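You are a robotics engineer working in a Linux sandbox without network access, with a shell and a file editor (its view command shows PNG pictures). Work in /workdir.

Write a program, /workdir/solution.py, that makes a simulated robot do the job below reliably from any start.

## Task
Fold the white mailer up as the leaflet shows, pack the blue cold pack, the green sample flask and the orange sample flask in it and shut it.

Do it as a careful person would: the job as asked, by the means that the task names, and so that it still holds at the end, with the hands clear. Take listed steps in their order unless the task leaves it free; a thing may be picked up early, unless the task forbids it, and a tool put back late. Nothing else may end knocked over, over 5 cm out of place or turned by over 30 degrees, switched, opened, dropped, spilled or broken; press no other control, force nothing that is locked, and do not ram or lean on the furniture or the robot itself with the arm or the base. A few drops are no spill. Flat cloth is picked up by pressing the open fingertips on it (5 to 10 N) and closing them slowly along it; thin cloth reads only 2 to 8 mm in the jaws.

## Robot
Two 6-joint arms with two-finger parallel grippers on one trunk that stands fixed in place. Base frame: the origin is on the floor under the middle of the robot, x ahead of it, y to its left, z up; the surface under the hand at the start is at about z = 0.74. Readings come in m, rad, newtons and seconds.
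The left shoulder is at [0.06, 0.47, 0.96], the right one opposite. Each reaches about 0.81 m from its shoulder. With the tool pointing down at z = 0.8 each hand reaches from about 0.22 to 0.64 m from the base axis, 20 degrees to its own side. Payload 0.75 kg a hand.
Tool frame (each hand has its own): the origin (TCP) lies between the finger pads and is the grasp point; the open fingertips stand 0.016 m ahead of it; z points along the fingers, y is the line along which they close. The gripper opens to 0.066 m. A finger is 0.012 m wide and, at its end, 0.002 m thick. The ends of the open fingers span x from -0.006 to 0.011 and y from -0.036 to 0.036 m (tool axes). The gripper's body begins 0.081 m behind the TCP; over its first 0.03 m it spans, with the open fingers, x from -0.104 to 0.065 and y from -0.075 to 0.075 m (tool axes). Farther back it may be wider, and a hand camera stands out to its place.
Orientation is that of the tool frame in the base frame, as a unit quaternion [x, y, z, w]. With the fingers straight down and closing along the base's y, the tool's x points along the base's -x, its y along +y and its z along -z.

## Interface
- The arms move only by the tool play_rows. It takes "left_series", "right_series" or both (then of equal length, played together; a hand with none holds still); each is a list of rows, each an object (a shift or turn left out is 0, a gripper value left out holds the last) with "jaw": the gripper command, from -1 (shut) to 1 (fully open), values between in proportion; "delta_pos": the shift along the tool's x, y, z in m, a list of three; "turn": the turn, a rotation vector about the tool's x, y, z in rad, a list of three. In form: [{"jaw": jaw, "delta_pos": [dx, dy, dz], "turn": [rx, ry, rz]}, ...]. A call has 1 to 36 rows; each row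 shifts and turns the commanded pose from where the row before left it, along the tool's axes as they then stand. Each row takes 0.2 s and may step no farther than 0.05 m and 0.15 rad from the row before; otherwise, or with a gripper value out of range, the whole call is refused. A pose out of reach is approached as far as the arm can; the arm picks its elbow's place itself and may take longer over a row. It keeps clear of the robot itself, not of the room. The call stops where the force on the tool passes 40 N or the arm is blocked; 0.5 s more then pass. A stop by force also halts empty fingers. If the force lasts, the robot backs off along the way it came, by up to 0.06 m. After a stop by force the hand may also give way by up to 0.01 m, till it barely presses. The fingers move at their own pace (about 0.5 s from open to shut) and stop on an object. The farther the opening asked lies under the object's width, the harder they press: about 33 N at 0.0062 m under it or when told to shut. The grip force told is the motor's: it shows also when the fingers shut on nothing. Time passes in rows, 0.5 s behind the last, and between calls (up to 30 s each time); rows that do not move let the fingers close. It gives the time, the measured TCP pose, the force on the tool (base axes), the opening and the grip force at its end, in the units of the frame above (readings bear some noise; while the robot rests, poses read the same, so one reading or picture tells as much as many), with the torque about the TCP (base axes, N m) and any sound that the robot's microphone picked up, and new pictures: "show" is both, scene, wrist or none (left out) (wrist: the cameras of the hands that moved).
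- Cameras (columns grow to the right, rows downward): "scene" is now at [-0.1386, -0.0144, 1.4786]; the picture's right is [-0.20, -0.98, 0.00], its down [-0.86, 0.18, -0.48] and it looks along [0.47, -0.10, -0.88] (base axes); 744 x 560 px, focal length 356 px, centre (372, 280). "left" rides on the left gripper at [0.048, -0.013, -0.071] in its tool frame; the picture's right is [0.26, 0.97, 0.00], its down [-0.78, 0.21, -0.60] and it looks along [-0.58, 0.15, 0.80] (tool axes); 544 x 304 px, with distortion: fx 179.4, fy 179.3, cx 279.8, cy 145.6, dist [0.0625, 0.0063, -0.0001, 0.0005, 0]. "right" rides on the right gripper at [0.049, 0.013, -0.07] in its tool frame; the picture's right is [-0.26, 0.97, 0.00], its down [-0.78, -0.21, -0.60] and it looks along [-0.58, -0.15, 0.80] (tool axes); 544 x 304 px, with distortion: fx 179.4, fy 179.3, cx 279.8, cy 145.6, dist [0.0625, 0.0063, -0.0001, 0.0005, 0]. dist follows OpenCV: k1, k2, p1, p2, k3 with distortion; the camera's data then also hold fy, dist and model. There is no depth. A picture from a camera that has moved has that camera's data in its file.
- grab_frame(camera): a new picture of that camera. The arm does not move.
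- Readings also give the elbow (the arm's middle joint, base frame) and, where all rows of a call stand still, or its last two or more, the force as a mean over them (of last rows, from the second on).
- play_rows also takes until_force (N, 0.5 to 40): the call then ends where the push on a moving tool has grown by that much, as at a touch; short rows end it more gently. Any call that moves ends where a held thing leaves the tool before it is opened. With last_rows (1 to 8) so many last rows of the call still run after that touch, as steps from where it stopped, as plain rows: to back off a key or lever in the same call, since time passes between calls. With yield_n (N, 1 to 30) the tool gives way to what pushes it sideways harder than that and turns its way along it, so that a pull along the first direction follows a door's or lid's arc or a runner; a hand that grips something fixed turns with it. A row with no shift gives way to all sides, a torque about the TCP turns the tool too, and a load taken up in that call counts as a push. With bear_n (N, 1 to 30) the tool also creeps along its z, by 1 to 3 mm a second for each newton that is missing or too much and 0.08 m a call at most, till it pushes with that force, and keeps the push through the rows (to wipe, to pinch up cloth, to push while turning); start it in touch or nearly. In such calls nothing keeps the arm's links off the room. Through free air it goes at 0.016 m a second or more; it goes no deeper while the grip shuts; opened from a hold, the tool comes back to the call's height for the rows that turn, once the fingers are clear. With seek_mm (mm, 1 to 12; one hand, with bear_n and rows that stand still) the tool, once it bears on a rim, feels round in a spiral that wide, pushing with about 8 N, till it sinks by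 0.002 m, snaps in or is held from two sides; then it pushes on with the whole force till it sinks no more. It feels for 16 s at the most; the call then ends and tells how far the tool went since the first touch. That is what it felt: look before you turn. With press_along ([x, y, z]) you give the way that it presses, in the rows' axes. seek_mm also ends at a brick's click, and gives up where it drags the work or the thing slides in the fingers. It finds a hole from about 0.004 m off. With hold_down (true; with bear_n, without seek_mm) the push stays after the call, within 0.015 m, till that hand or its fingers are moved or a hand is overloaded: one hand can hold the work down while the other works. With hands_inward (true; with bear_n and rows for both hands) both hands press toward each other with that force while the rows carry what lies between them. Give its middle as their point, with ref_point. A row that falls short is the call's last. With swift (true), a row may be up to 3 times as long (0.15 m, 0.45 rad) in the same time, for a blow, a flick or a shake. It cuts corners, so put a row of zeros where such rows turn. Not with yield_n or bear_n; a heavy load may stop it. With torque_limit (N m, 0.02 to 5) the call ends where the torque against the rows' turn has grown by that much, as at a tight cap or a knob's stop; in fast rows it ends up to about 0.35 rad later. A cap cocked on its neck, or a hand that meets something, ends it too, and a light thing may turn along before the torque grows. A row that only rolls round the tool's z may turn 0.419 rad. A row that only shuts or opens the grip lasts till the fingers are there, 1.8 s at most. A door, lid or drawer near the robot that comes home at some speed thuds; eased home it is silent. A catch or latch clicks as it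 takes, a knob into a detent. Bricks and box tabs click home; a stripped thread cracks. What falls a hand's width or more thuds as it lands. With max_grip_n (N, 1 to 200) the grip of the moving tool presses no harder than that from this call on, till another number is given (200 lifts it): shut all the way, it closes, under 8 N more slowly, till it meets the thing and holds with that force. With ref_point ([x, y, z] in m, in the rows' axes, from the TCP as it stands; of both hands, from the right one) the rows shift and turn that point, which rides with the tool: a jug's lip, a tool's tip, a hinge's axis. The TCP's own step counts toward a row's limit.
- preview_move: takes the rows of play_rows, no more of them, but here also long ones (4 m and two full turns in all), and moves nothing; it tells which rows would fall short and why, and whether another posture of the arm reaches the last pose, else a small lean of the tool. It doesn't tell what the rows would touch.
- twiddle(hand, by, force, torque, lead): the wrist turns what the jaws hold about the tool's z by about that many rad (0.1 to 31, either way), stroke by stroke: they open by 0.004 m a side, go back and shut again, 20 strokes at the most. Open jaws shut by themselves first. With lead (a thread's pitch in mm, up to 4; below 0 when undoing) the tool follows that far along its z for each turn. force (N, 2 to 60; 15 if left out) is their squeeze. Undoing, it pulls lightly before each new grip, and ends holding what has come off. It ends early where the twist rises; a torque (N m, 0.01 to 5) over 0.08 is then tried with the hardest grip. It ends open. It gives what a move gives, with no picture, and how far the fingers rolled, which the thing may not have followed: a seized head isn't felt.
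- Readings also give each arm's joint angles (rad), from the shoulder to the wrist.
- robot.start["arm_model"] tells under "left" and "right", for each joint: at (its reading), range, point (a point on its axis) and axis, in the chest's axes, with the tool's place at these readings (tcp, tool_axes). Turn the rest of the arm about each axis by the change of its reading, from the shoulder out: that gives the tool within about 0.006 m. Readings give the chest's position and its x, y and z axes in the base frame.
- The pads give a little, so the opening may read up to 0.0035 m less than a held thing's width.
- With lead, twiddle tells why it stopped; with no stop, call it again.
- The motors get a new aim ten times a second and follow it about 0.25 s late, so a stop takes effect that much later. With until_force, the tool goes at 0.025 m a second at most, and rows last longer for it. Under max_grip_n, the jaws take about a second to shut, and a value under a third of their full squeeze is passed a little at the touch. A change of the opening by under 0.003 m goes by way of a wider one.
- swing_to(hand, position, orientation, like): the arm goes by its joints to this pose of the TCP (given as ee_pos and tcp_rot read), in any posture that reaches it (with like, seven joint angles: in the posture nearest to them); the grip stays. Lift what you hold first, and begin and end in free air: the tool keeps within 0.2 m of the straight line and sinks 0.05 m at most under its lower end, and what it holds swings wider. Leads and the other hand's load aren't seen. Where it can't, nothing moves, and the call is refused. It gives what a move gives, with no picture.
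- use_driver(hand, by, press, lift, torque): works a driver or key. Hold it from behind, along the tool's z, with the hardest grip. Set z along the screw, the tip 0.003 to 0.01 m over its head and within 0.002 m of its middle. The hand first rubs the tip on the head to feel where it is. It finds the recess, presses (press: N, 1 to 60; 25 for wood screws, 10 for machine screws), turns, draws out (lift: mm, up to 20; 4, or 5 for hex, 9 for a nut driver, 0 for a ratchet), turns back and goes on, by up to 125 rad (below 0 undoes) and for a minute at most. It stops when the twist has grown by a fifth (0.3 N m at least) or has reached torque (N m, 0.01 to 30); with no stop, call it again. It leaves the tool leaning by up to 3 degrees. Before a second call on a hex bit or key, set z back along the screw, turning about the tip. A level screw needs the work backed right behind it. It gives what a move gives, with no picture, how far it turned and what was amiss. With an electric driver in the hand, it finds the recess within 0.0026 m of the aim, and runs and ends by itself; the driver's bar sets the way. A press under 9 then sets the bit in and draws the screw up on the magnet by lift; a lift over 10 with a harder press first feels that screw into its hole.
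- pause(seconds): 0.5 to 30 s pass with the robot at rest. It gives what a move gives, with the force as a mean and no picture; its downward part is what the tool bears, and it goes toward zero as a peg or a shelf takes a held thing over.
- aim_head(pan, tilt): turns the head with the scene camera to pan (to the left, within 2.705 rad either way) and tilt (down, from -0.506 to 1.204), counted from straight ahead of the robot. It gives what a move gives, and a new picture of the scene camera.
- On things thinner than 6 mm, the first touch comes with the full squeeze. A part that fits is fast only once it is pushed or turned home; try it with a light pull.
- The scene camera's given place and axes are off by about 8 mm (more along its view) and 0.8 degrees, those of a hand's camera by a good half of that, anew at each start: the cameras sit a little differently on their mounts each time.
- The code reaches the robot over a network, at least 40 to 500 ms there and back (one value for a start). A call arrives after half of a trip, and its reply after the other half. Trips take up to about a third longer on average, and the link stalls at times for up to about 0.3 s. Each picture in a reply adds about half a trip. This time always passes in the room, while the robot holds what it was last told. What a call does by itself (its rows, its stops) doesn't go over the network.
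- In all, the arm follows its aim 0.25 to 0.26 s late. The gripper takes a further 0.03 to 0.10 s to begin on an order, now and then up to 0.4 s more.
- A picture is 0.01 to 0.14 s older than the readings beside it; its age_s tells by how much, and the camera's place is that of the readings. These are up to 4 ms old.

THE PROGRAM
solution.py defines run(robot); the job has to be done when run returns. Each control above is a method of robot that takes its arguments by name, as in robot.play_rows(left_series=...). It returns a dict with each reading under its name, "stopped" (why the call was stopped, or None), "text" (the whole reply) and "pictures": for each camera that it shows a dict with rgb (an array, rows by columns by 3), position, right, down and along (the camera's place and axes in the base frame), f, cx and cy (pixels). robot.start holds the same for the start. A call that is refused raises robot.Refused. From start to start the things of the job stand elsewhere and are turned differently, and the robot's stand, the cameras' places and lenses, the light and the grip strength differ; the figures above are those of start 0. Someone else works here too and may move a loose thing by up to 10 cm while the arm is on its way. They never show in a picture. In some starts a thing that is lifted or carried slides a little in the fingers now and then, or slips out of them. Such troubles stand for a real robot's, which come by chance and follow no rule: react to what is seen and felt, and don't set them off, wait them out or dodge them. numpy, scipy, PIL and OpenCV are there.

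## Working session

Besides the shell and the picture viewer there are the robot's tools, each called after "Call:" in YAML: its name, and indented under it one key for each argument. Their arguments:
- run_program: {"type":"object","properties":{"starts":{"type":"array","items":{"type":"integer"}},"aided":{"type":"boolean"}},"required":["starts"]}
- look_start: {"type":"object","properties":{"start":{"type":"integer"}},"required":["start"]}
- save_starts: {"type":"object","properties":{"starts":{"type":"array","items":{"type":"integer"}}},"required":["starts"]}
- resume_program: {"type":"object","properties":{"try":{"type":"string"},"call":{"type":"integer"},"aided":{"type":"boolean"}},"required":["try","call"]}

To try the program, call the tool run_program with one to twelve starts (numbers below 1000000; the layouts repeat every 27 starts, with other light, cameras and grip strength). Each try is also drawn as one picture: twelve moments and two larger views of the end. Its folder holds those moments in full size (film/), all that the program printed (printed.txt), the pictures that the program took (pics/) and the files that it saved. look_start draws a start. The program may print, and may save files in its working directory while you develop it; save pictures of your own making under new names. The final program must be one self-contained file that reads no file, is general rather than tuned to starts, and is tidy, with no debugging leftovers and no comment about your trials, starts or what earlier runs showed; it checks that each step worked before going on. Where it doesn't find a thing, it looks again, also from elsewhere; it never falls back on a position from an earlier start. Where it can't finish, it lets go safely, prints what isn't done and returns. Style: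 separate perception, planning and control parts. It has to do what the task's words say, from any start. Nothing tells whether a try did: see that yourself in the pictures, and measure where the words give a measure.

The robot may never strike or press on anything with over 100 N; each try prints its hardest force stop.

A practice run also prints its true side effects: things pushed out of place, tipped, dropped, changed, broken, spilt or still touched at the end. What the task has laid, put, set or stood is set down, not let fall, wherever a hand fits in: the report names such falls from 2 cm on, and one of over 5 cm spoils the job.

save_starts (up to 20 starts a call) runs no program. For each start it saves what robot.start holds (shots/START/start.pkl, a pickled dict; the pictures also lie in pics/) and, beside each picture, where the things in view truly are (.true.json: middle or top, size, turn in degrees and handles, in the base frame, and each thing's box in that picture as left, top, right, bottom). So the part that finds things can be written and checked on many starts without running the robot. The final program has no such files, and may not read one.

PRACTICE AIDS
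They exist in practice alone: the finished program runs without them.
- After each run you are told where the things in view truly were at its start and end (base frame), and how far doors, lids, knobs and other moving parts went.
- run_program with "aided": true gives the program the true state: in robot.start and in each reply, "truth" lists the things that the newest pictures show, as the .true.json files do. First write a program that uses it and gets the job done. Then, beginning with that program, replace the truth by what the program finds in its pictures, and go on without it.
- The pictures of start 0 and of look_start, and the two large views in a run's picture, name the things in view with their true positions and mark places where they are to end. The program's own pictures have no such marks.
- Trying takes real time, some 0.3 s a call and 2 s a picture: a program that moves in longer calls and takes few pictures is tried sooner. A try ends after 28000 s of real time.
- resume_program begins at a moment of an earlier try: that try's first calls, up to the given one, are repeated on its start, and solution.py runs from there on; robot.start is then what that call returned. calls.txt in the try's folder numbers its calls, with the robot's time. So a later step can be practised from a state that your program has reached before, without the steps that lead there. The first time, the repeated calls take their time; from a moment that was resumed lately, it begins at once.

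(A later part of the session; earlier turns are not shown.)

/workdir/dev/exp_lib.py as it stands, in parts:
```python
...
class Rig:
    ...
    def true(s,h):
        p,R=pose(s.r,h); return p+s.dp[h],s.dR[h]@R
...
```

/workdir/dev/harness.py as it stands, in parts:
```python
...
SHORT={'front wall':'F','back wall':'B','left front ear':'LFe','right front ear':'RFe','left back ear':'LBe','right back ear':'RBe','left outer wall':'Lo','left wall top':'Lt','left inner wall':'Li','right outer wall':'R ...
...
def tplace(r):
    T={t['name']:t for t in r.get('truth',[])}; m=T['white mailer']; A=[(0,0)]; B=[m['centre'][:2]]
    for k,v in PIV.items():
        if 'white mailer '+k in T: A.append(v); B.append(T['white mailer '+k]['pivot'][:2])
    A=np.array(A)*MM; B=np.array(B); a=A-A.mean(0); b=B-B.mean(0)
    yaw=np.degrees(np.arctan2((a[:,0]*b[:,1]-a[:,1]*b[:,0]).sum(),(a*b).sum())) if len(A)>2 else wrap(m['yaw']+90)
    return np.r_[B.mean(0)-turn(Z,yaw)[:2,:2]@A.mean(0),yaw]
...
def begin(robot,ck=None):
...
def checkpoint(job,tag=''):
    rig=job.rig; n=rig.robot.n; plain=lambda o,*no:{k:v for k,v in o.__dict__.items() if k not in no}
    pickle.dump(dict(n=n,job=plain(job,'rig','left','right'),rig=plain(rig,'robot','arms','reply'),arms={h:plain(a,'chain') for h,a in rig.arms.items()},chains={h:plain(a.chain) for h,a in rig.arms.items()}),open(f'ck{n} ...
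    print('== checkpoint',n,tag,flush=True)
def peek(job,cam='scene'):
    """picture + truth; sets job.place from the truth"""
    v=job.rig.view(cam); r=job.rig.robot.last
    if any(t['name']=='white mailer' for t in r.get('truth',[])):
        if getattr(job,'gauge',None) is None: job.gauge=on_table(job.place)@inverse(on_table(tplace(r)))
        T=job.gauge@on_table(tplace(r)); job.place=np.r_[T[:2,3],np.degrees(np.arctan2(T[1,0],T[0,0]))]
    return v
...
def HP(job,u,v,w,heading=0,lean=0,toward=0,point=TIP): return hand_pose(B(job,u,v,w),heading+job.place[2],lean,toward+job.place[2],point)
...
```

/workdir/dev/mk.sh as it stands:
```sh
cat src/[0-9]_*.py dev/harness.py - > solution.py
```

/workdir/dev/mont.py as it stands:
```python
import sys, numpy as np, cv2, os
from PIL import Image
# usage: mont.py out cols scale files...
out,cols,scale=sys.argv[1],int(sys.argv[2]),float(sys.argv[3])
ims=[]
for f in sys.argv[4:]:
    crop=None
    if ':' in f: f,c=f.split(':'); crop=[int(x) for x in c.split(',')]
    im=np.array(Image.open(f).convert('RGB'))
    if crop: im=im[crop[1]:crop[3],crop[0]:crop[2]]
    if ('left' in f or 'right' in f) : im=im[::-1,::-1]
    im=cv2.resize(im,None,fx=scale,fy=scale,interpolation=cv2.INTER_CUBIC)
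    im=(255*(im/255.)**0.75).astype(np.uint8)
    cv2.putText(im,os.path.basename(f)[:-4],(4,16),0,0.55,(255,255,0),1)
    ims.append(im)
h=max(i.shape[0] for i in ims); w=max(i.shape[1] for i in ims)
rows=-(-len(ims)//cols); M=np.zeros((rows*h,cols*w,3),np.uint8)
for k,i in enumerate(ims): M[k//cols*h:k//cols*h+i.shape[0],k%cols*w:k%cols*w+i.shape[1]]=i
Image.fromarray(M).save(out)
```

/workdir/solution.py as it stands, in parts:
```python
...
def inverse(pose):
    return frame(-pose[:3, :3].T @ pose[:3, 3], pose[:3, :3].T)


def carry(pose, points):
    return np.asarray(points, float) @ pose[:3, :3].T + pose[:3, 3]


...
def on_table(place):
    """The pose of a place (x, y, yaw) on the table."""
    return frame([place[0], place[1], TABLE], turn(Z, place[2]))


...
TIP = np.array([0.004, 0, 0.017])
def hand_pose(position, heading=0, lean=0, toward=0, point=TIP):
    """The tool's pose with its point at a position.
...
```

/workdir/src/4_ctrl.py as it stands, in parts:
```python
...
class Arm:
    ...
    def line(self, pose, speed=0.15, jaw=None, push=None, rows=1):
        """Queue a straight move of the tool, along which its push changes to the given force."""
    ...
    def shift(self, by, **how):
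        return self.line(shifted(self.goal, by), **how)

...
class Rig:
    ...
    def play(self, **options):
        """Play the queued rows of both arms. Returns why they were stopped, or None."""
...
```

View /workdir/start0/pics/000_scene.png

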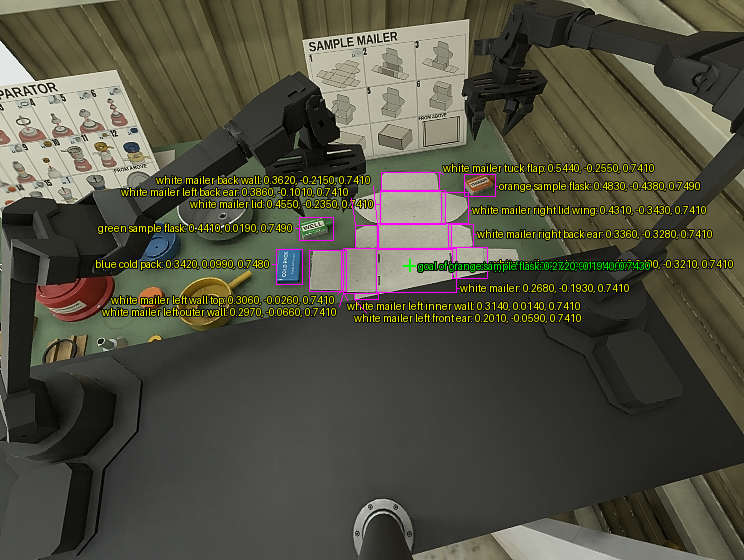

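```bash
cd /workdir; python3 -c "
import json
t=json.load(open('shots/13/pics/000_scene.true.json'))
t=t if isinstance(t,list) else t.get('things',t)
for x in t: print(json.dumps(x)[:420])
" | head -40; ls tmp pics | head -60
```

```text
{"name": "white mailer", "centre": [0.295, -0.243, 0.741], "size": [0.186, 0.118, 0.003], "yaw": -92.0, "tilt": 0, "foot_top_z": [0.74, 0.743], "box": [401, 322, 489, 373]}
{"name": "blue cold pack", "centre": [0.355, 0.093, 0.748], "size": [0.09, 0.055, 0.017], "yaw": 11.0, "tilt": 0, "foot_top_z": [0.74, 0.757], "box": [286, 322, 315, 360]}
{"name": "white mailer inside", "top": [0.299, -0.243, 0.743], "size": [0.142, 0.091], "yaw": -92.0}
{"name": "green sample flask", "centre": [0.508, -0.024, 0.749], "size": [0.082, 0.045, 0.018], "yaw": -65.0, "tilt": 0, "foot_top_z": [0.74, 0.758], "box": [326, 276, 358, 299]}
{"name": "orange sample flask", "centre": [0.545, -0.453, 0.749], "size": [0.082, 0.045, 0.018], "yaw": -124.0, "tilt": 0, "foot_top_z": [0.74, 0.758], "box": [476, 250, 507, 270]}
{"name": "white mailer right back ear", "centre": [0.386, -0.362, 0.741], "handles": [[0.382, -0.383, 0.741]], "moves": "turns", "axis": [-1.0, 0.03, 0.0], "pivot": [0.389, -0.336, 0.741], "now": 0.0, "shut_open": [90.0, 0.0], "box": [465, 299, 493, 322]}
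{"name": "white mailer right lid wing", "centre": [0.482, -0.359, 0.741], "handles": [[0.492, -0.39, 0.741]], "moves": "turns", "axis": [-1.0, 0.03, 0.0], "pivot": [0.482, -0.331, 0.741], "now": 0.0, "shut_open": [90.0, 0.0], "box": [452, 269, 481, 299]}
{"name": "white mailer left inner wall", "centre": [0.303, -0.031, 0.741], "handles": [[0.304, -0.001, 0.741]], "moves": "turns", "axis": [1.0, -0.03, 0.0], "pivot": [0.301, -0.068, 0.741], "now": 0.0, "shut_open": [90.0, 0.0], "box": [337, 333, 372, 378]}
{"name": "white mailer left wall top", "centre": [0.301, -0.071, 0.741], "moves": "turns", "axis": [1.0, -0.03, 0.0], "pivot": [0.301, -0.074, 0.741], "now": 0.0, "shut_open": [90.0, 0.0], "box": [368, 333, 375, 376]}
{"name": "white mailer left outer wall", "centre": [0.3, -0.112, 0.741], "moves": "turns", "axis": [1.0, -0.03, 0.0], "pivot": [0.298, -0.149, 0.741], "now": -0.0, "shut_open": [90.0, 0.0], "box": [370, 329, 408, 377]}
{"name": "white mailer right wall top", "centre": [0.289, -0.414, 0.741], "moves": "turns", "axis": [-1.0, 0.03, 0.0], "pivot": [0.289, -0.411, 0.741], "now": 0.0, "shut_open": [90.0, 0.0], "box": [504, 320, 523, 361]}
{"name": "white mailer right outer wall", "centre": [0.291, -0.374, 0.741], "moves": "turns", "axis": [-1.0, 0.03, 0.0], "pivot": [0.292, -0.336, 0.741], "now": -0.0, "shut_open": [90.0, 0.0], "box": [474, 319, 521, 366]}
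{"name": "white mailer right inner wall", "centre": [0.288, -0.455, 0.741], "handles": [[0.287, -0.484, 0.741]], "moves": "turns", "axis": [-1.0, 0.03, 0.0], "pivot": [0.289, -0.418, 0.741], "now": 0.0, "shut_open": [90.0, 0.0], "box": [506, 319, 553, 361]}
{"name": "white mailer back wall", "centre": [0.392, -0.246, 0.741], "moves": "turns", "axis": [-0.03, -1.0, 0.0], "pivot": [0.354, -0.245, 0.741], "now": -0.0, "shut_open": [90.0, 0.0], "box": [397, 299, 473, 329]}
{"name": "white mailer lid", "centre": [0.487, -0.249, 0.741], "moves": "turns", "axis": [-0.03, -1.0, 0.0], "pivot": [0.429, -0.247, 0.741], "now": -0.0, "shut_open": [90.0, 0.0], "box": [394, 267, 462, 304]}
{"name": "white mailer left front ear", "centre": [0.204, -0.123, 0.741], "handles": [[0.209, -0.103, 0.741]], "moves": "turns", "axis": [1.0, -0.03, 0.0], "pivot": [0.201, -0.149, 0.741], "now": -0.0, "shut_open": [90.0, 0.0], "box": [386, 374, 411, 384]}
pics:

tmp:
D.pkl
a.png
b.png
blank.png
geo.py
k1.py
k2.py
l1.py
lay.py
lay0.png
lay1.png
leaf.png
m0.png
m12.png
m18.png
m24.png
m6.png
outline.py
p1.py
rect.py
ref.npy
run.py
t1.py
t2.py
t3.py
t4.py
t5.py
t6.py
v1.py
w1.png
w3.png
```

View /workdir/tmp/leaf.png

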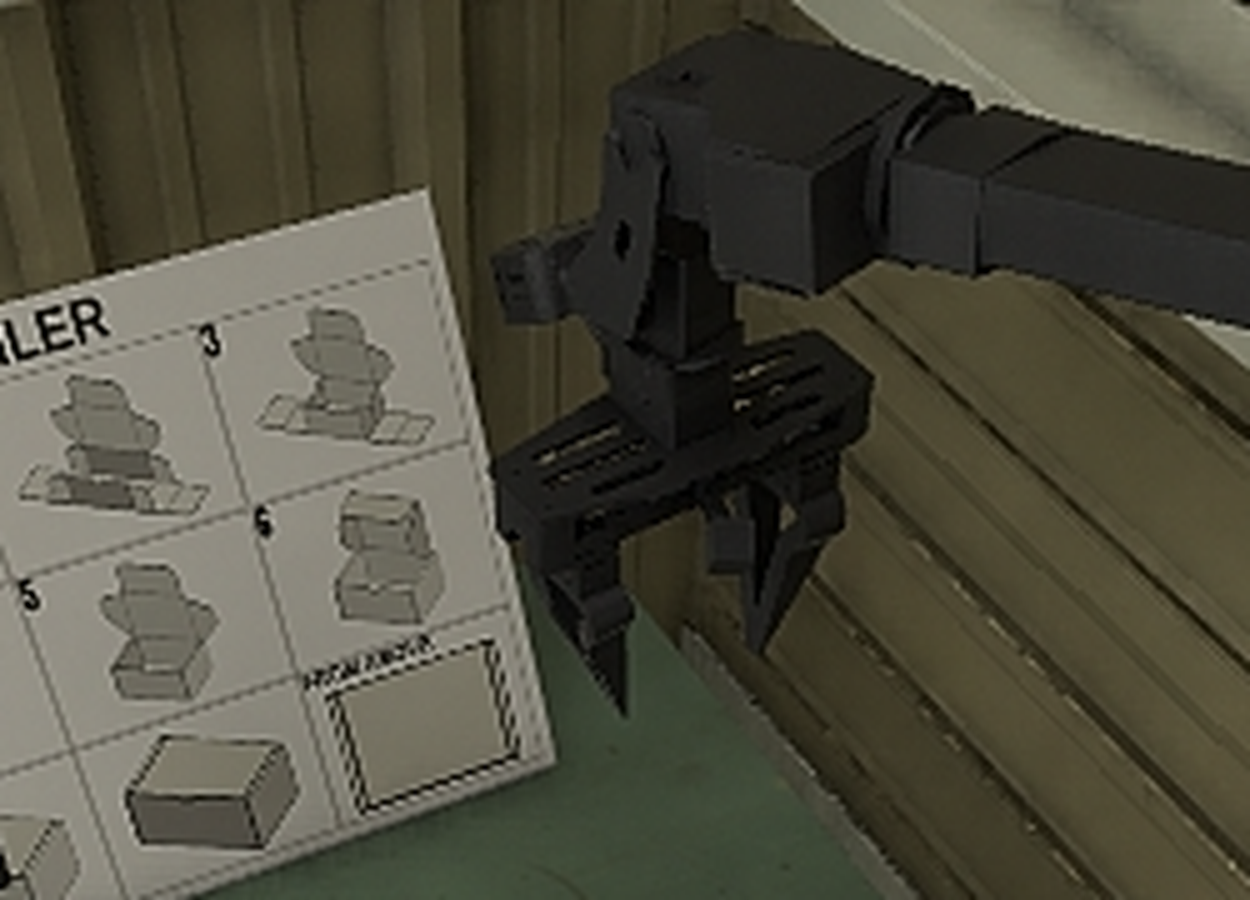

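View /workdir/runs/019_start13/film.png

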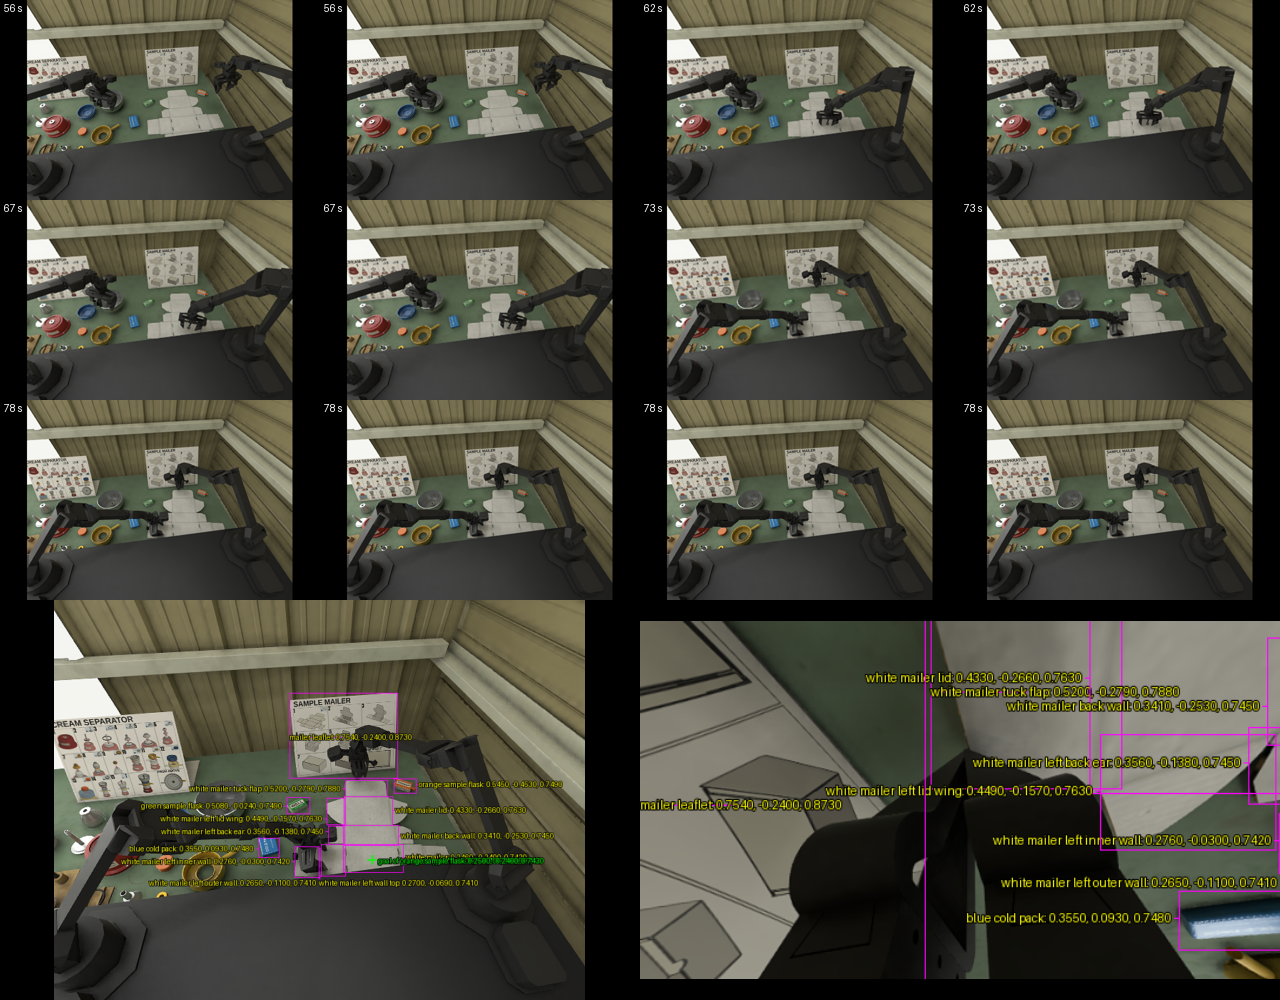

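```bash
cd /workdir; cat >> dev/harness.py <<'E'
def pol(t,r,h=59,s=1,off=0):
    """(u,w) of a point r from a hinge at u=s*h, folded by t, off mm outside the card's middle"""
    c,n=np.cos(np.radians(t)),np.sin(np.radians(t)); return s*(h+r*c+off*n),1.5+r*n-off*c
E
sh dev/mk.sh <<'E'
def run(robot):
    job=begin(robot,'/workdir/runs/018_start13/ck40.pkl'); rig=job.rig; L,R=job.left,job.right; rig.robot.jv=0
    R.line(HP(job,328,30,0,90),.03).shift(O,push=-2*Z)
    R.line(HP(job,313,30,0,90),.04)
    for u,w in ((308,6),(304,20),(302,38)): R.line(HP(job,u,30,w,90),.2,push=O)
    def go(t,r,lean,sp=.2,off=0):
        u,w=pol(t,r,off=off); R.line(HP(job,u,30,w,90,lean,180),sp)
    go(15,243,0); go(24,241,0); go(34,240,5); go(45,238,12)
    rig.play(); peek(job)
    go(60,232,25); rig.play(); peek(job)
    go(75,210,35); rig.play(); peek(job)
    go(82,160,35); rig.play(); peek(job)
    go(85,110,35); rig.play(); peek(job)
    go(90,65,35,off=4); rig.play(); peek(job)
    go(50,70,50,off=4); rig.play(); peek(job)
    go(90,65,35,off=4); go(105,65,35,.05,off=4); rig.play(); peek(job)
    go(55,70,50,off=4); rig.play(); peek(job)
    checkpoint(job)
E
```

```text
(no output)
```

Call:
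resume_program:
  try: "018_start13"
  call: 40
  aided: true

```text
start 13: the program ran to its end; ended at 91 s after 18 calls; force stops 0; side effects: sample box left side is still touched; picture: runs/020_start13/film.png
truly, at the start (base frame, m): white mailer middle [0.295, -0.243, 0.741], turned -92.0 degrees; blue cold pack middle [0.355, 0.093, 0.748], turned 11.0 degrees; white mailer inside top [0.299, -0.243, 0.743], turned -92.0 degrees; green sample flask middle [0.508, -0.024, 0.749], turned -65.0 degrees; orange sample flask middle [0.545, -0.453, 0.749], turned -124.0 degrees; white mailer right back ear middle [0.386, -0.362, 0.741], turned to 0.0 degrees (shut 90.0, open 0.0); white mailer right lid wing middle [0.482, -0.359, 0.741], turned to 0.0 degrees (shut 90.0, open 0.0); white mailer left inner wall middle [0.303, -0.031, 0.741], turned to 0.0 degrees (shut 90.0, open 0.0); white mailer left wall top middle [0.301, -0.071, 0.741], turned to 0.0 degrees (shut 90.0, open 0.0); white mailer left outer wall middle [0.3, -0.112, 0.741], turned to -0.0 degrees (shut 90.0, open 0.0); white mailer right wall top middle [0.289, -0.414, 0.741], turned to 0.0 degrees (shut 90.0, open 0.0); white mailer right outer wall middle [0.291, -0.374, 0.741], turned to -0.0 degrees (shut 90.0, open 0.0); white mailer right inner wall middle [0.288, -0.455, 0.741], turned to 0.0 degrees (shut 90.0, open 0.0); white mailer back wall middle [0.392, -0.246, 0.741], turned to -0.0 degrees (shut 90.0, open 0.0); white mailer lid middle [0.487, -0.249, 0.741], turned to -0.0 degrees (shut 90.0, open 0.0); white mailer left front ear middle [0.204, -0.123, 0.741], turned to -0.0 degrees (shut 90.0, open 0.0)
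truly, at the end (base frame, m): white mailer middle [0.247, -0.24, 0.742], turned -98.0 degrees; blue cold pack middle [0.355, 0.093, 0.748], turned 11.0 degrees; white mailer inside top [0.251, -0.24, 0.743], turned -98.0 degrees; green sample flask middle [0.508, -0.024, 0.749], turned -65.0 degrees; orange sample flask middle [0.545, -0.453, 0.749], turned -124.0 degrees; white mailer left wall top middle [0.271, -0.069, 0.741], turned to 0.8 degrees (shut 90.0, open 0.0); white mailer left outer wall middle [0.265, -0.11, 0.741], turned to -0.1 degrees (shut 90.0, open 0.0); white mailer left inner wall middle [0.276, -0.03, 0.742], turned to 0.0 degrees (shut 90.0, open 0.0); white mailer back wall middle [0.343, -0.253, 0.742], turned to 0.4 degrees (shut 90.0, open 0.0); white mailer left front ear middle [0.169, -0.111, 0.742], turned to 0.0 degrees (shut 90.0, open 0.0); white mailer lid middle [0.437, -0.266, 0.742], turned to -0.7 degrees (shut 90.0, open 0.0); white mailer left back ear middle [0.357, -0.137, 0.742], turned to 0.0 degrees (shut 90.0, open 0.0); white mailer left lid wing middle [0.452, -0.157, 0.742], turned to -0.0 degrees (shut 90.0, open 0.0); white mailer right back ear middle [0.326, -0.368, 0.742], turned to 0.0 degrees (shut 90.0, open 0.0); white mailer right lid wing middle [0.422, -0.375, 0.742], turned to -0.1 degrees (shut 90.0, open 0.0); white mailer tuck flap middle [0.527, -0.278, 0.742], turned to 0.9 degrees (shut 90.0, open 0.0)
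truly, parts that move: white mailer right back ear turns from 90 (shut) to 0 (open) degrees: 0 at the start, 0 to 0 on the way, 0 at the end; white mailer right lid wing turns from 90 (shut) to 0 (open) degrees: 0 at the start, -0.1 to 0 on the way, -0.1 at the end; white mailer left inner wall turns from 90 (shut) to 0 (open) degrees: 0 at the start, 0 to 0 on the way, 0 at the end; white mailer left wall top turns from 90 (shut) to 0 (open) degrees: 0 at the start, 0 to 0.8 on the way, 0.8 at the end; white mailer left outer wall turns from 90 (shut) to 0 (open) degrees: -0 at the start, -0.1 to -0 on the way, -0.1 at the end; white mailer right wall top turns from 90 (shut) to 0 (open) degrees: 0 at the start, 0 to 0 on the way, 0 at the end; white mailer right outer wall turns from 90 (shut) to 0 (open) degrees: -0 at the start, -0 to -0 on the way, -0 at the end; white mailer right inner wall turns from 90 (shut) to 0 (open) degrees: 0 at the start, 0 to 0 on the way, 0 at the end
```

```bash
cd /workdir; cat $(ls -d runs/* | tail -1)/log.txt
```

```text
#41 t78 play R13 tip [ 488.4 -229.7  163.9] err [-1.1  0.1 -5.9] 0.6d F [ 1. -0. -4.] w 0.0 
#42 t0 grab scene base [0.247, -0.24, 0.742] yaw -8 tilt 0 | Lt=1 lid=-1 flap=1 
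#43 t80 play R2 tip [ 430.8 -231.2  199.5] err [ 0.4  0.6 -2.9] 0.3d F [13.  7.  1.] w 0.0 
#44 t0 grab scene base [0.247, -0.24, 0.742] yaw -8 tilt 0 | Lt=1 lid=-1 flap=1 
#45 t81 play R2 tip [ 369.7 -225.3  201.8] err [ 0.4 -1.7 -2.6] 0.6d F [11.  5. -2.] w 0.0 
#46 t0 grab scene base [0.247, -0.24, 0.742] yaw -8 tilt 0 | Lt=1 lid=-1 
#47 t83 play R2 tip [ 338.1 -221.8  158.3] err [ 0.6 -2.5 -1.6] 0.3d F [10.  6. -2.] w 0.0 
#48 t0 grab scene base [0.247, -0.24, 0.742] yaw -8 tilt 0 | Lt=1 lid=-1 
#49 t84 play R2 tip [ 325.8 -219.5  110.8] err [ 0.8 -1.9 -0.3] 0.5d F [1. 0. 3.] w 0.0 
#50 t0 grab scene base [0.247, -0.24, 0.742] yaw -8 tilt 0 | Lt=1 lid=-1 
#51 t86 play R2 tip [ 320.8 -217.8   66.2] err [ 1.4 -0.9 -0.3] 0.6d F [ 2. -0.  3.] w 0.0 
#52 t0 grab scene base [0.247, -0.24, 0.742] yaw -8 tilt 0 | Lt=1 lid=-1 
#53 t87 play R2 tip [ 364.2 -224.8   51. ] err [ 1.1 -2.2 -1.6] 0.5d F [-9. -4.  3.] w 0.0 
#54 t0 grab scene base [0.247, -0.24, 0.742] yaw -8 tilt 0 | Lt=1 lid=-1 flap=1 
#55 t89 play R4 tip [ 304.1 -215.7   63.8] err [ 1.5 -1.1 -1.5] 0.3d F [ 8.  5. -4.] w 0.0 
#56 t0 grab scene base [0.247, -0.24, 0.742] yaw -8 tilt 0 | Lt=1 lid=-1 
#57 t90 play R2 tip [ 358.8 -223.8   55.6] err [ 0.4 -1.8 -0.9] 0.7d F [-8. -3.  2.] w 0.0 
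#58 t0 grab scene base [0.247, -0.24, 0.742] yaw -8 tilt 0 | Lt=1 lid=-1 flap=1 
== checkpoint 58 
```

```bash
cd /workdir; ls runs/020_start13/film; cat runs/020_start13/calls.txt | tail -22; python3 dev/mont.py tmp/a.png 2 2 runs/019_start13/pics/055_right.png:100,0,460,304 runs/019_start13/pics/053_right.png:100,0,460,304
```

```text
00_74s.png
01_78s.png
02_80s.png
03_81s.png
04_83s.png
05_84s.png
06_84s.png
07_86s.png
08_87s.png
09_89s.png
10_91s.png
11_91s.png
37 72.7 s play_rows
38 72.9 s grab_frame
39 74.6 s play_rows
40 74.7 s grab_frame
41 78.2 s play_rows
42 78.4 s grab_frame
43 79.7 s play_rows
44 79.9 s grab_frame
45 81.2 s play_rows
46 81.5 s grab_frame
47 82.8 s play_rows
48 83.0 s grab_frame
49 84.2 s play_rows
50 84.4 s grab_frame
51 85.7 s play_rows
52 85.9 s grab_frame
53 87.1 s play_rows
54 87.3 s grab_frame
55 89.0 s play_rows
56 89.2 s grab_frame
57 90.5 s play_rows
58 90.7 s grab_frame
```

View /workdir/tmp/a.png

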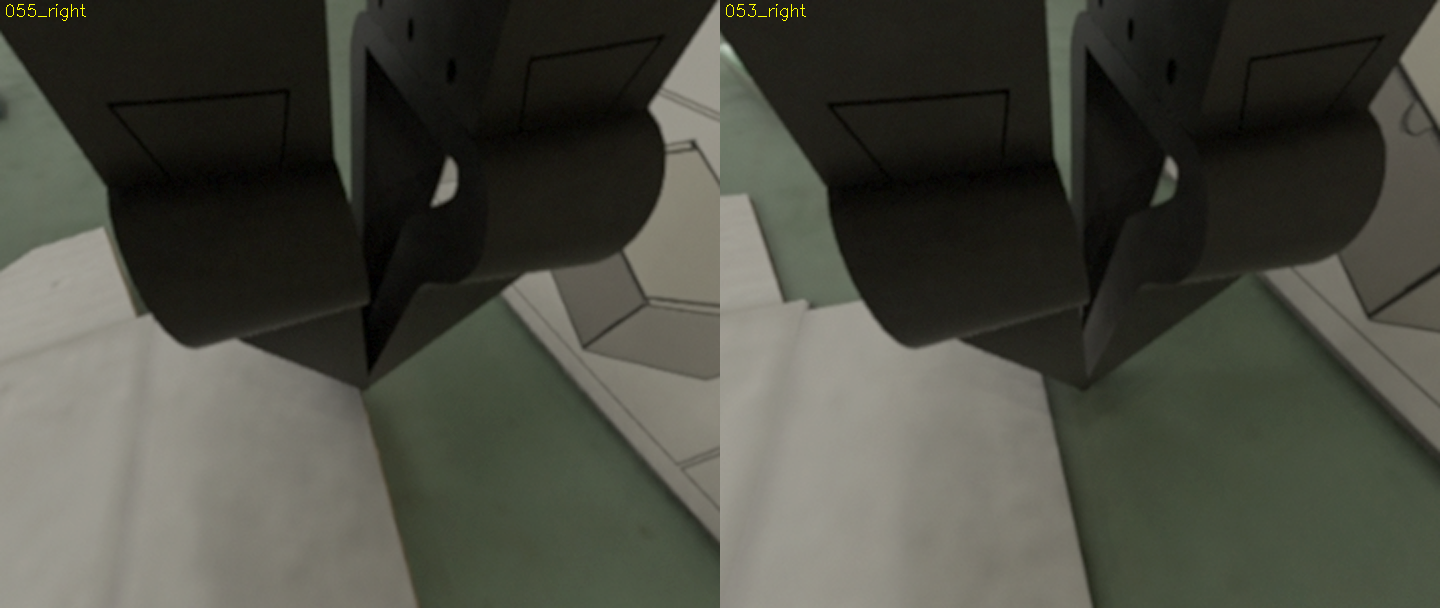

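```bash
cd /workdir; sh dev/mk.sh <<'E'
def run(robot):
    job=begin(robot,'/workdir/runs/018_start13/ck40.pkl'); rig=job.rig; L,R=job.left,job.right; rig.robot.jv=0
    L.shift(O,push=-20*Z,rows=2); rig.play(); peek(job)
    R.line(HP(job,328,55,0,90),.05).shift(O,push=-2*Z)
    R.line(HP(job,313,55,0,90),.04)
    for u,w in ((308,6),(303,20),(297,38),(288,56),(275,75),(258,95)): R.line(HP(job,u,55,w,90),.2,push=O)
    rig.play(show='wrist'); peek(job)
    def go(t,r,lean,sp=.2,off=0):
        u,w=pol(t,r,off=off); R.line(HP(job,u,40,w,90,lean,180),sp)
    go(38,205,15)
    rig.play(show='wrist'); peek(job)
    go(55,180,35); rig.play(); peek(job)
    go(75,140,35); rig.play(); peek(job)
    go(85,100,35); rig.play(); peek(job)
    go(90,65,35,off=4); rig.play(); peek(job)
    go(50,70,50,off=4); rig.play(); peek(job)
    go(90,65,35,off=4); go(105,65,35,.05,off=4); rig.play(); peek(job)
    go(55,70,50,off=4); rig.play(); peek(job)
    checkpoint(job)
E
```

```text
(no output)
```

Call:
resume_program:
  try: "018_start13"
  call: 40
  aided: true

```text
start 13: the program ran to its end; ended at 93 s after 20 calls; force stops 0; side effects: sample box left side is still touched; picture: runs/021_start13/film.png
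truly, at the start (base frame, m): white mailer middle [0.295, -0.243, 0.741], turned -92.0 degrees; blue cold pack middle [0.355, 0.093, 0.748], turned 11.0 degrees; white mailer inside top [0.299, -0.243, 0.743], turned -92.0 degrees; green sample flask middle [0.508, -0.024, 0.749], turned -65.0 degrees; orange sample flask middle [0.545, -0.453, 0.749], turned -124.0 degrees; white mailer right back ear middle [0.386, -0.362, 0.741], turned to 0.0 degrees (shut 90.0, open 0.0); white mailer right lid wing middle [0.482, -0.359, 0.741], turned to 0.0 degrees (shut 90.0, open 0.0); white mailer left inner wall middle [0.303, -0.031, 0.741], turned to 0.0 degrees (shut 90.0, open 0.0); white mailer left wall top middle [0.301, -0.071, 0.741], turned to 0.0 degrees (shut 90.0, open 0.0); white mailer left outer wall middle [0.3, -0.112, 0.741], turned to -0.0 degrees (shut 90.0, open 0.0); white mailer right wall top middle [0.289, -0.414, 0.741], turned to 0.0 degrees (shut 90.0, open 0.0); white mailer right outer wall middle [0.291, -0.374, 0.741], turned to -0.0 degrees (shut 90.0, open 0.0); white mailer right inner wall middle [0.288, -0.455, 0.741], turned to 0.0 degrees (shut 90.0, open 0.0); white mailer back wall middle [0.392, -0.246, 0.741], turned to -0.0 degrees (shut 90.0, open 0.0); white mailer lid middle [0.487, -0.249, 0.741], turned to -0.0 degrees (shut 90.0, open 0.0); white mailer left front ear middle [0.204, -0.123, 0.741], turned to -0.0 degrees (shut 90.0, open 0.0)
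truly, at the end (base frame, m): white mailer middle [0.244, -0.238, 0.742], turned -99.0 degrees; blue cold pack middle [0.355, 0.093, 0.748], turned 11.0 degrees; white mailer inside top [0.248, -0.239, 0.743], turned -99.0 degrees; green sample flask middle [0.508, -0.024, 0.749], turned -65.0 degrees; orange sample flask middle [0.545, -0.453, 0.749], turned -124.0 degrees; white mailer left wall top middle [0.27, -0.068, 0.741], turned to 1.4 degrees (shut 90.0, open 0.0); white mailer left outer wall middle [0.264, -0.109, 0.741], turned to -0.1 degrees (shut 90.0, open 0.0); white mailer left inner wall middle [0.276, -0.029, 0.742], turned to 0.0 degrees (shut 90.0, open 0.0); white mailer back wall middle [0.339, -0.253, 0.742], turned to -0.1 degrees (shut 90.0, open 0.0); white mailer left back ear middle [0.356, -0.138, 0.742], turned to 0.1 degrees (shut 90.0, open 0.0); white mailer left front ear middle [0.168, -0.108, 0.742], turned to 0.0 degrees (shut 90.0, open 0.0); white mailer lid middle [0.433, -0.268, 0.743], turned to 1.8 degrees (shut 90.0, open 0.0); white mailer left lid wing middle [0.449, -0.159, 0.744], turned to 0.6 degrees (shut 90.0, open 0.0); white mailer right back ear middle [0.32, -0.368, 0.742], turned to 0.0 degrees (shut 90.0, open 0.0); white mailer right lid wing middle [0.415, -0.376, 0.743], turned to 0.3 degrees (shut 90.0, open 0.0); white mailer tuck flap middle [0.523, -0.282, 0.746], turned to -0.5 degrees (shut 90.0, open 0.0)
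truly, parts that move: white mailer right back ear turns from 90 (shut) to 0 (open) degrees: 0 at the start, 0 to 0 on the way, 0 at the end; white mailer right lid wing turns from 90 (shut) to 0 (open) degrees: 0 at the start, 0 to 0.3 on the way, 0.3 at the end; white mailer left inner wall turns from 90 (shut) to 0 (open) degrees: 0 at the start, 0 to 0 on the way, 0 at the end; white mailer left wall top turns from 90 (shut) to 0 (open) degrees: 0 at the start, 0 to 1.4 on the way, 1.4 at the end; white mailer left outer wall turns from 90 (shut) to 0 (open) degrees: -0 at the start, -0.1 to -0 on the way, -0.1 at the end; white mailer right wall top turns from 90 (shut) to 0 (open) degrees: 0 at the start, 0 to 0 on the way, 0 at the end; white mailer right outer wall turns from 90 (shut) to 0 (open) degrees: -0 at the start, -0 to -0 on the way, -0 at the end; white mailer right inner wall turns from 90 (shut) to 0 (open) degrees: 0 at the start, 0 to 0 on the way, 0 at the end
```

```bash
cd /workdir; cat $(ls -d runs/* | tail -1)/log.txt
```

```text
#41 t76 play L2 tip [272.8 -89.2   5. ] err [-1.9  0.2  2. ] 2.5d F [ 2. -8. 21.] w 65.5 
#42 t0 grab scene base [0.254, -0.239, 0.742] yaw -6 tilt 0 | Lt=1 
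#43 t80 play R12 tip [ 521.4 -208.3   90.1] err [-0.8  0.3 -4.9] 0.5d F [13.  9. -3.] w 0.0 right base [0.244, -0.238, 0.742] yaw -9 tilt 0 | Lt=1 lid=2 Lw=1 flap=-0 
#44 t0 grab scene base [0.244, -0.238, 0.742] yaw -9 tilt 0 | Lt=1 lid=2 Lw=1 flap=-0 
#45 t81 play R2 tip [ 473.3 -232.6  124.5] err [-0.1 -2.4 -3.2] 0.2d F [11.  7. -2.] w 0.0 right base [0.244, -0.238, 0.742] yaw -9 tilt 0 | Lt=1 lid=2 Lw=1 flap=-0 
#46 t0 grab scene base [0.244, -0.238, 0.742] yaw -9 tilt 0 | Lt=1 lid=2 Lw=1 flap=-0 
#47 t83 play R3 tip [ 416.4 -222.1  148.6] err [ 0.7 -0.7 -0.4] 0.5d F [-11.  -4.   1.] w 0.0 
#48 t0 grab scene base [0.244, -0.238, 0.742] yaw -9 tilt 0 | Lt=1 lid=2 Lw=1 flap=-0 
#49 t85 play R2 tip [ 349.7 -211.7  134.8] err [ 0.2 -0.5 -1.9] 0.5d F [10.  5. -2.] w 0.0 
#50 t0 grab scene base [0.244, -0.238, 0.742] yaw -9 tilt 0 | Lt=1 lid=2 Lw=1 
#51 t86 play R2 tip [ 322.9 -208.   100.1] err [ 0.7 -0.9 -1. ] 0.3d F [ 7.  4. -1.] w 0.0 
#52 t0 grab scene base [0.244, -0.238, 0.742] yaw -9 tilt 0 | Lt=1 lid=2 Lw=1 
#53 t87 play R1 tip [ 318.5 -207.9   66.2] err [ 0.9 -1.6 -0.3] 0.2d F [ 1. -0.  3.] w 0.0 
#54 t0 grab scene base [0.244, -0.238, 0.742] yaw -9 tilt 0 | Lt=1 lid=2 Lw=1 
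#55 t89 play R2 tip [ 362.1 -215.5   51.2] err [ 1.  -2.3 -1.4] 0.8d F [-9. -4.  4.] w 0.0 
#56 t0 grab scene base [0.244, -0.238, 0.742] yaw -9 tilt 0 | Lt=1 lid=2 Lw=1 flap=-0 
#57 t91 play R4 tip [ 301.9 -204.9   63.3] err [ 0.9 -1.1 -2. ] 0.4d F [ 8.  5. -5.] w 0.0 
#58 t0 grab scene base [0.244, -0.238, 0.742] yaw -9 tilt 0 | Lt=1 lid=2 Lw=1 
#59 t92 play R2 tip [ 357.  -214.9   55.8] err [ 0.5 -2.3 -0.8] 0.8d F [-8. -5.  4.] w 0.0 
#60 t0 grab scene base [0.244, -0.238, 0.742] yaw -9 tilt 0 | Lt=1 lid=2 Lw=1 flap=-0 
== checkpoint 60 
```

```bash
cd /workdir; cat >> dev/harness.py <<'E'
def ang(job):
    T={t['name']:t for t in job.rig.robot.last.get('truth',[])}
    return {v:T['white mailer '+k]['now'] for k,v in SHORT.items() if 'white mailer '+k in T}
def sync(job):
    r=job.rig.robot.last
    if any(t['name']=='white mailer' for t in r.get('truth',[])):
        T=job.gauge@on_table(tplace(r)); job.place=np.r_[T[:2,3],np.degrees(np.arctan2(T[1,0],T[0,0]))]
def inb(job,p): return carry(inverse(on_table(job.place)),p)*1e3
def chain(h,ls,angs):
    a=np.radians(np.cumsum(angs)); return np.array([h+np.dot(ls,np.cos(a)),1.5+np.dot(ls,np.sin(a))])
def pad(arm,side): return TIP+side*Y*arm.width/2
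E
sh dev/mk.sh <<'E'
def run(robot):
    job=begin(robot,'/workdir/runs/018_start13/ck40.pkl'); rig=job.rig; L,R=job.left,job.right; rig.robot.quiet=True
    def rep(pt):
        rig.play(); F=R.force; peek(job); a=ang(job)
        print('place',job.place*[1e3,1e3,1],'tip',inb(job,carry(R.pose,pt)),'goal',inb(job,carry(R.goal,pt)),'edge',chain(59,[75,115,67.5],[a.get(k,0) for k in('B','lid','flap')]),[a.get(k) for k in('B','lid','flap')],F.round(),'L',inb(job,L.tip),flush=True)
    L.shift(O,push=-20*Z,rows=2); rig.play(); peek(job)
    R.line(HP(job,328,55,0,90),.05).shift(O,push=-2*Z)
    R.line(HP(job,316,55,0,90),.04); rep(TIP)
    for u,w in ((311,6),(309,20),(306,35),(303,50),(299,65),(294,80),(288,95)): R.line(HP(job,u,55,w,90),.2,push=O); rep(TIP)
    print('pad')
    P=TIP+Y*.033
    R.line(HP(job,330,55,60,90)).line(HP(job,335,55,40,-90,8,180,P),jaw=1).line(HP(job,328,55,8,-90,8,180,P)); rep(P)
    R.line(HP(job,328,55,0,-90,8,180,P),.05).shift(O,push=-2*Z)
    R.line(HP(job,313,55,0,-90,8,180,P),.04); rep(P)
    for u,w in ((308,6),(306,20),(303,35),(300,50),(296,65),(291,80),(285,95)): R.line(HP(job,u,55,w,-90,8,180,P),.2,push=O); rep(P)
E
python3 - <<'E'
import sys; sys.argv=['x']
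exec(open('/workdir/solution.py').read())
p=hand_pose([0,0,0],-90); print(p[:3,1])
E
```

```text
[1. 0. 0.]
```

Call:
resume_program:
  try: "018_start13"
  call: 40
  aided: true

```text
start 13: the program crashed; ended at 88 s after 18 calls; force stops 0; side effects: sample box left side is still touched; picture: runs/022_start13/film.png
truly, at the start (base frame, m): white mailer middle [0.295, -0.243, 0.741], turned -92.0 degrees; blue cold pack middle [0.355, 0.093, 0.748], turned 11.0 degrees; white mailer inside top [0.299, -0.243, 0.743], turned -92.0 degrees; green sample flask middle [0.508, -0.024, 0.749], turned -65.0 degrees; orange sample flask middle [0.545, -0.453, 0.749], turned -124.0 degrees; white mailer right back ear middle [0.386, -0.362, 0.741], turned to 0.0 degrees (shut 90.0, open 0.0); white mailer right lid wing middle [0.482, -0.359, 0.741], turned to 0.0 degrees (shut 90.0, open 0.0); white mailer left inner wall middle [0.303, -0.031, 0.741], turned to 0.0 degrees (shut 90.0, open 0.0); white mailer left wall top middle [0.301, -0.071, 0.741], turned to 0.0 degrees (shut 90.0, open 0.0); white mailer left outer wall middle [0.3, -0.112, 0.741], turned to -0.0 degrees (shut 90.0, open 0.0); white mailer right wall top middle [0.289, -0.414, 0.741], turned to 0.0 degrees (shut 90.0, open 0.0); white mailer right outer wall middle [0.291, -0.374, 0.741], turned to -0.0 degrees (shut 90.0, open 0.0); white mailer right inner wall middle [0.288, -0.455, 0.741], turned to 0.0 degrees (shut 90.0, open 0.0); white mailer back wall middle [0.392, -0.246, 0.741], turned to -0.0 degrees (shut 90.0, open 0.0); white mailer lid middle [0.487, -0.249, 0.741], turned to -0.0 degrees (shut 90.0, open 0.0); white mailer left front ear middle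 [0.204, -0.123, 0.741], turned to -0.0 degrees (shut 90.0, open 0.0)
truly, at the end (base frame, m): white mailer middle [0.24, -0.239, 0.742], turned -100.0 degrees; blue cold pack middle [0.355, 0.093, 0.748], turned 11.0 degrees; white mailer inside top [0.244, -0.239, 0.743], turned -100.0 degrees; green sample flask middle [0.508, -0.024, 0.749], turned -65.0 degrees; orange sample flask middle [0.545, -0.453, 0.749], turned -124.0 degrees; white mailer left wall top middle [0.27, -0.069, 0.741], turned to 1.4 degrees (shut 90.0, open 0.0); white mailer left outer wall middle [0.263, -0.11, 0.741], turned to -0.1 degrees (shut 90.0, open 0.0); white mailer left inner wall middle [0.277, -0.03, 0.742], turned to 0.0 degrees (shut 90.0, open 0.0); white mailer left front ear middle [0.167, -0.107, 0.742], turned to 0.0 degrees (shut 90.0, open 0.0); white mailer left back ear middle [0.354, -0.141, 0.742], turned to 0.0 degrees (shut 90.0, open 0.0); white mailer tuck flap middle [0.519, -0.288, 0.742], turned to -0.2 degrees (shut 90.0, open 0.0); white mailer left lid wing middle [0.448, -0.164, 0.742], turned to 0.1 degrees (shut 90.0, open 0.0); white mailer lid middle [0.429, -0.272, 0.742], turned to 0.1 degrees (shut 90.0, open 0.0); white mailer front wall middle [0.146, -0.222, 0.742], turned to 0.1 degrees (shut 90.0, open 0.0); white mailer back wall middle [0.336, -0.256, 0.742], turned to -0.1 degrees (shut 90.0, open 0.0); mailer leaflet middle [0.754, -0.24, 0.873], turned -90.0 degrees
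truly, parts that move: white mailer right back ear turns from 90 (shut) to 0 (open) degrees: 0 at the start, 0 to 0 on the way, 0 at the end; white mailer right lid wing turns from 90 (shut) to 0 (open) degrees: 0 at the start, 0 to 0 on the way, 0 at the end; white mailer left inner wall turns from 90 (shut) to 0 (open) degrees: 0 at the start, 0 to 0 on the way, 0 at the end; white mailer left wall top turns from 90 (shut) to 0 (open) degrees: 0 at the start, 0 to 1.4 on the way, 1.4 at the end; white mailer left outer wall turns from 90 (shut) to 0 (open) degrees: -0 at the start, -0.1 to -0 on the way, -0.1 at the end; white mailer right wall top turns from 90 (shut) to 0 (open) degrees: 0 at the start, 0 to 0 on the way, 0 at the end; white mailer right outer wall turns from 90 (shut) to 0 (open) degrees: -0 at the start, -0 to -0 on the way, -0 at the end; white mailer right inner wall turns from 90 (shut) to 0 (open) degrees: 0 at the start, 0 to 0 on the way, 0 at the end
Traceback (most recent call last):
  File "solution.py", line 727, in run
    R.line(HP(job,330,55,60,90)).line(HP(job,335,55,40,-90,8,180,P),jaw=1).line(HP(job,328,55,8,-90,8,180,P)); rep(P)
    ~~~~~~~~~~~~~~~~~~~~~~~~~~~~~~~~~^^^^^^^^^^^^^^^^^^^^^^^^^^^^^^^^^^^^^
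  File "solution.py", line 489, in line
    raise Trouble(f"the {self.hand} hand cannot reach {pose[:3, 3].round(3)}")
<run_path>.Trouble: the right hand cannot reach [ 0.6 -0.2  0.8]
```

```bash
cd /workdir; cat $(ls -d runs/* | tail -1)/log.txt
```

```text
place [ 260.  -237.2   -5.8] tip [322.3  50.3  -0.7] goal [316.  55.   0.] edge [316.5   1.1] [-0.1, 0.0, 0.0] [18.  6. -2.] L [ -2.3 148.6   5.2]
place [ 258.  -237.    -6.4] tip [319.1  50.5   2.6] goal [312.4  58.    6. ] edge [316.5   4.2] [0.1, 0.7, 0.0] [21.  6. -5.] L [ -2.1 148.8   5.5]
place [ 255.5 -236.7   -6.9] tip [318.6  50.3  16.6] goal [310.9  58.1  20. ] edge [315.8  18.8] [1.5, 2.8, 1.4] [15.  3. -4.] L [ -1.5 149.1   5.3]
place [ 253.9 -236.4   -7.7] tip [315.8  50.9  34.1] goal [306.8  59.1  35. ] edge [313.9  35.7] [3.2, 5.3, 2.6] [21.  6. -4.] L [ -2.5 148.9   5.1]
place [ 252.  -236.6   -8.3] tip [313.5  51.2  47.4] goal [304.4  58.3  50. ] edge [311.5  49.2] [5.2, 6.8, 2.6] [20.  6. -3.] L [ -2.3 149.4   5.1]
place [ 249.9 -236.6   -9. ] tip [309.7  51.2  62.9] goal [300.3  59.4  65. ] edge [307.6  64.9] [7.1, 8.8, 3.7] [18.  5. -3.] L [ -2.5 149.6   5.1]
place [ 247.7 -237.1   -9.5] tip [304.8  51.   78.8] goal [295.6  58.2  80. ] edge [302.3  80.7] [8.6, 11.4, 5.1] [18.  5. -1.] L [ -2.  150.3   5.2]
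place [ 246.  -237.   -10.2] tip [288.8  57.5  89.3] goal [289.1  58.5  95. ] edge [316.5   1.1] [-0.1, 0.1, -0.2] [13.  7. -3.] L [ -2.2 150.5   5.2]
pad
```

```bash
cd /workdir; sh dev/mk.sh <<'E'
def run(robot):
    job=begin(robot,'/workdir/runs/018_start13/ck40.pkl'); rig=job.rig; L,R=job.left,job.right; rig.robot.quiet=True
    def rep(pt):
        rig.play(); F=R.force; peek(job); a=ang(job)
        print('place',job.place*[1e3,1e3,1],'tip',inb(job,carry(R.pose,pt)),'goal',inb(job,carry(R.goal,pt)),'edge',chain(59,[75,115,67.5],[a.get(k,0) for k in('B','lid','flap')]),[a.get(k) for k in('B','lid','flap')],F.round(),'L',inb(job,L.tip),flush=True)
    L.shift(O,push=-20*Z,rows=2); rig.play(); peek(job)
    P=TIP-Y*.033
    R.line(HP(job,330,55,30,90)).line(HP(job,335,55,25,90,7,180,P),jaw=1).line(HP(job,328,55,8,90,7,180,P),.05); rep(P)
    R.line(HP(job,328,55,0,90,7,180,P),.05).shift(O,push=-2*Z)
    R.line(HP(job,313,55,0,90,7,180,P),.04); rep(P)
    for t in (1,5,10,14,18,22,26,30,35,40,46,52,60):
        a=ang(job); e=chain(59,[75,115,67.5],[a.get(k,0) for k in('B','lid','flap')])
        if t>5 and e[1]<8: break
        u,w=pol(t,np.hypot(e[0]-59,e[1])-8)
        R.line(HP(job,u,55,w,90,7,180,P),.2,push=O); rep(P)
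    checkpoint(job)
E
```

```text
(no output)
```

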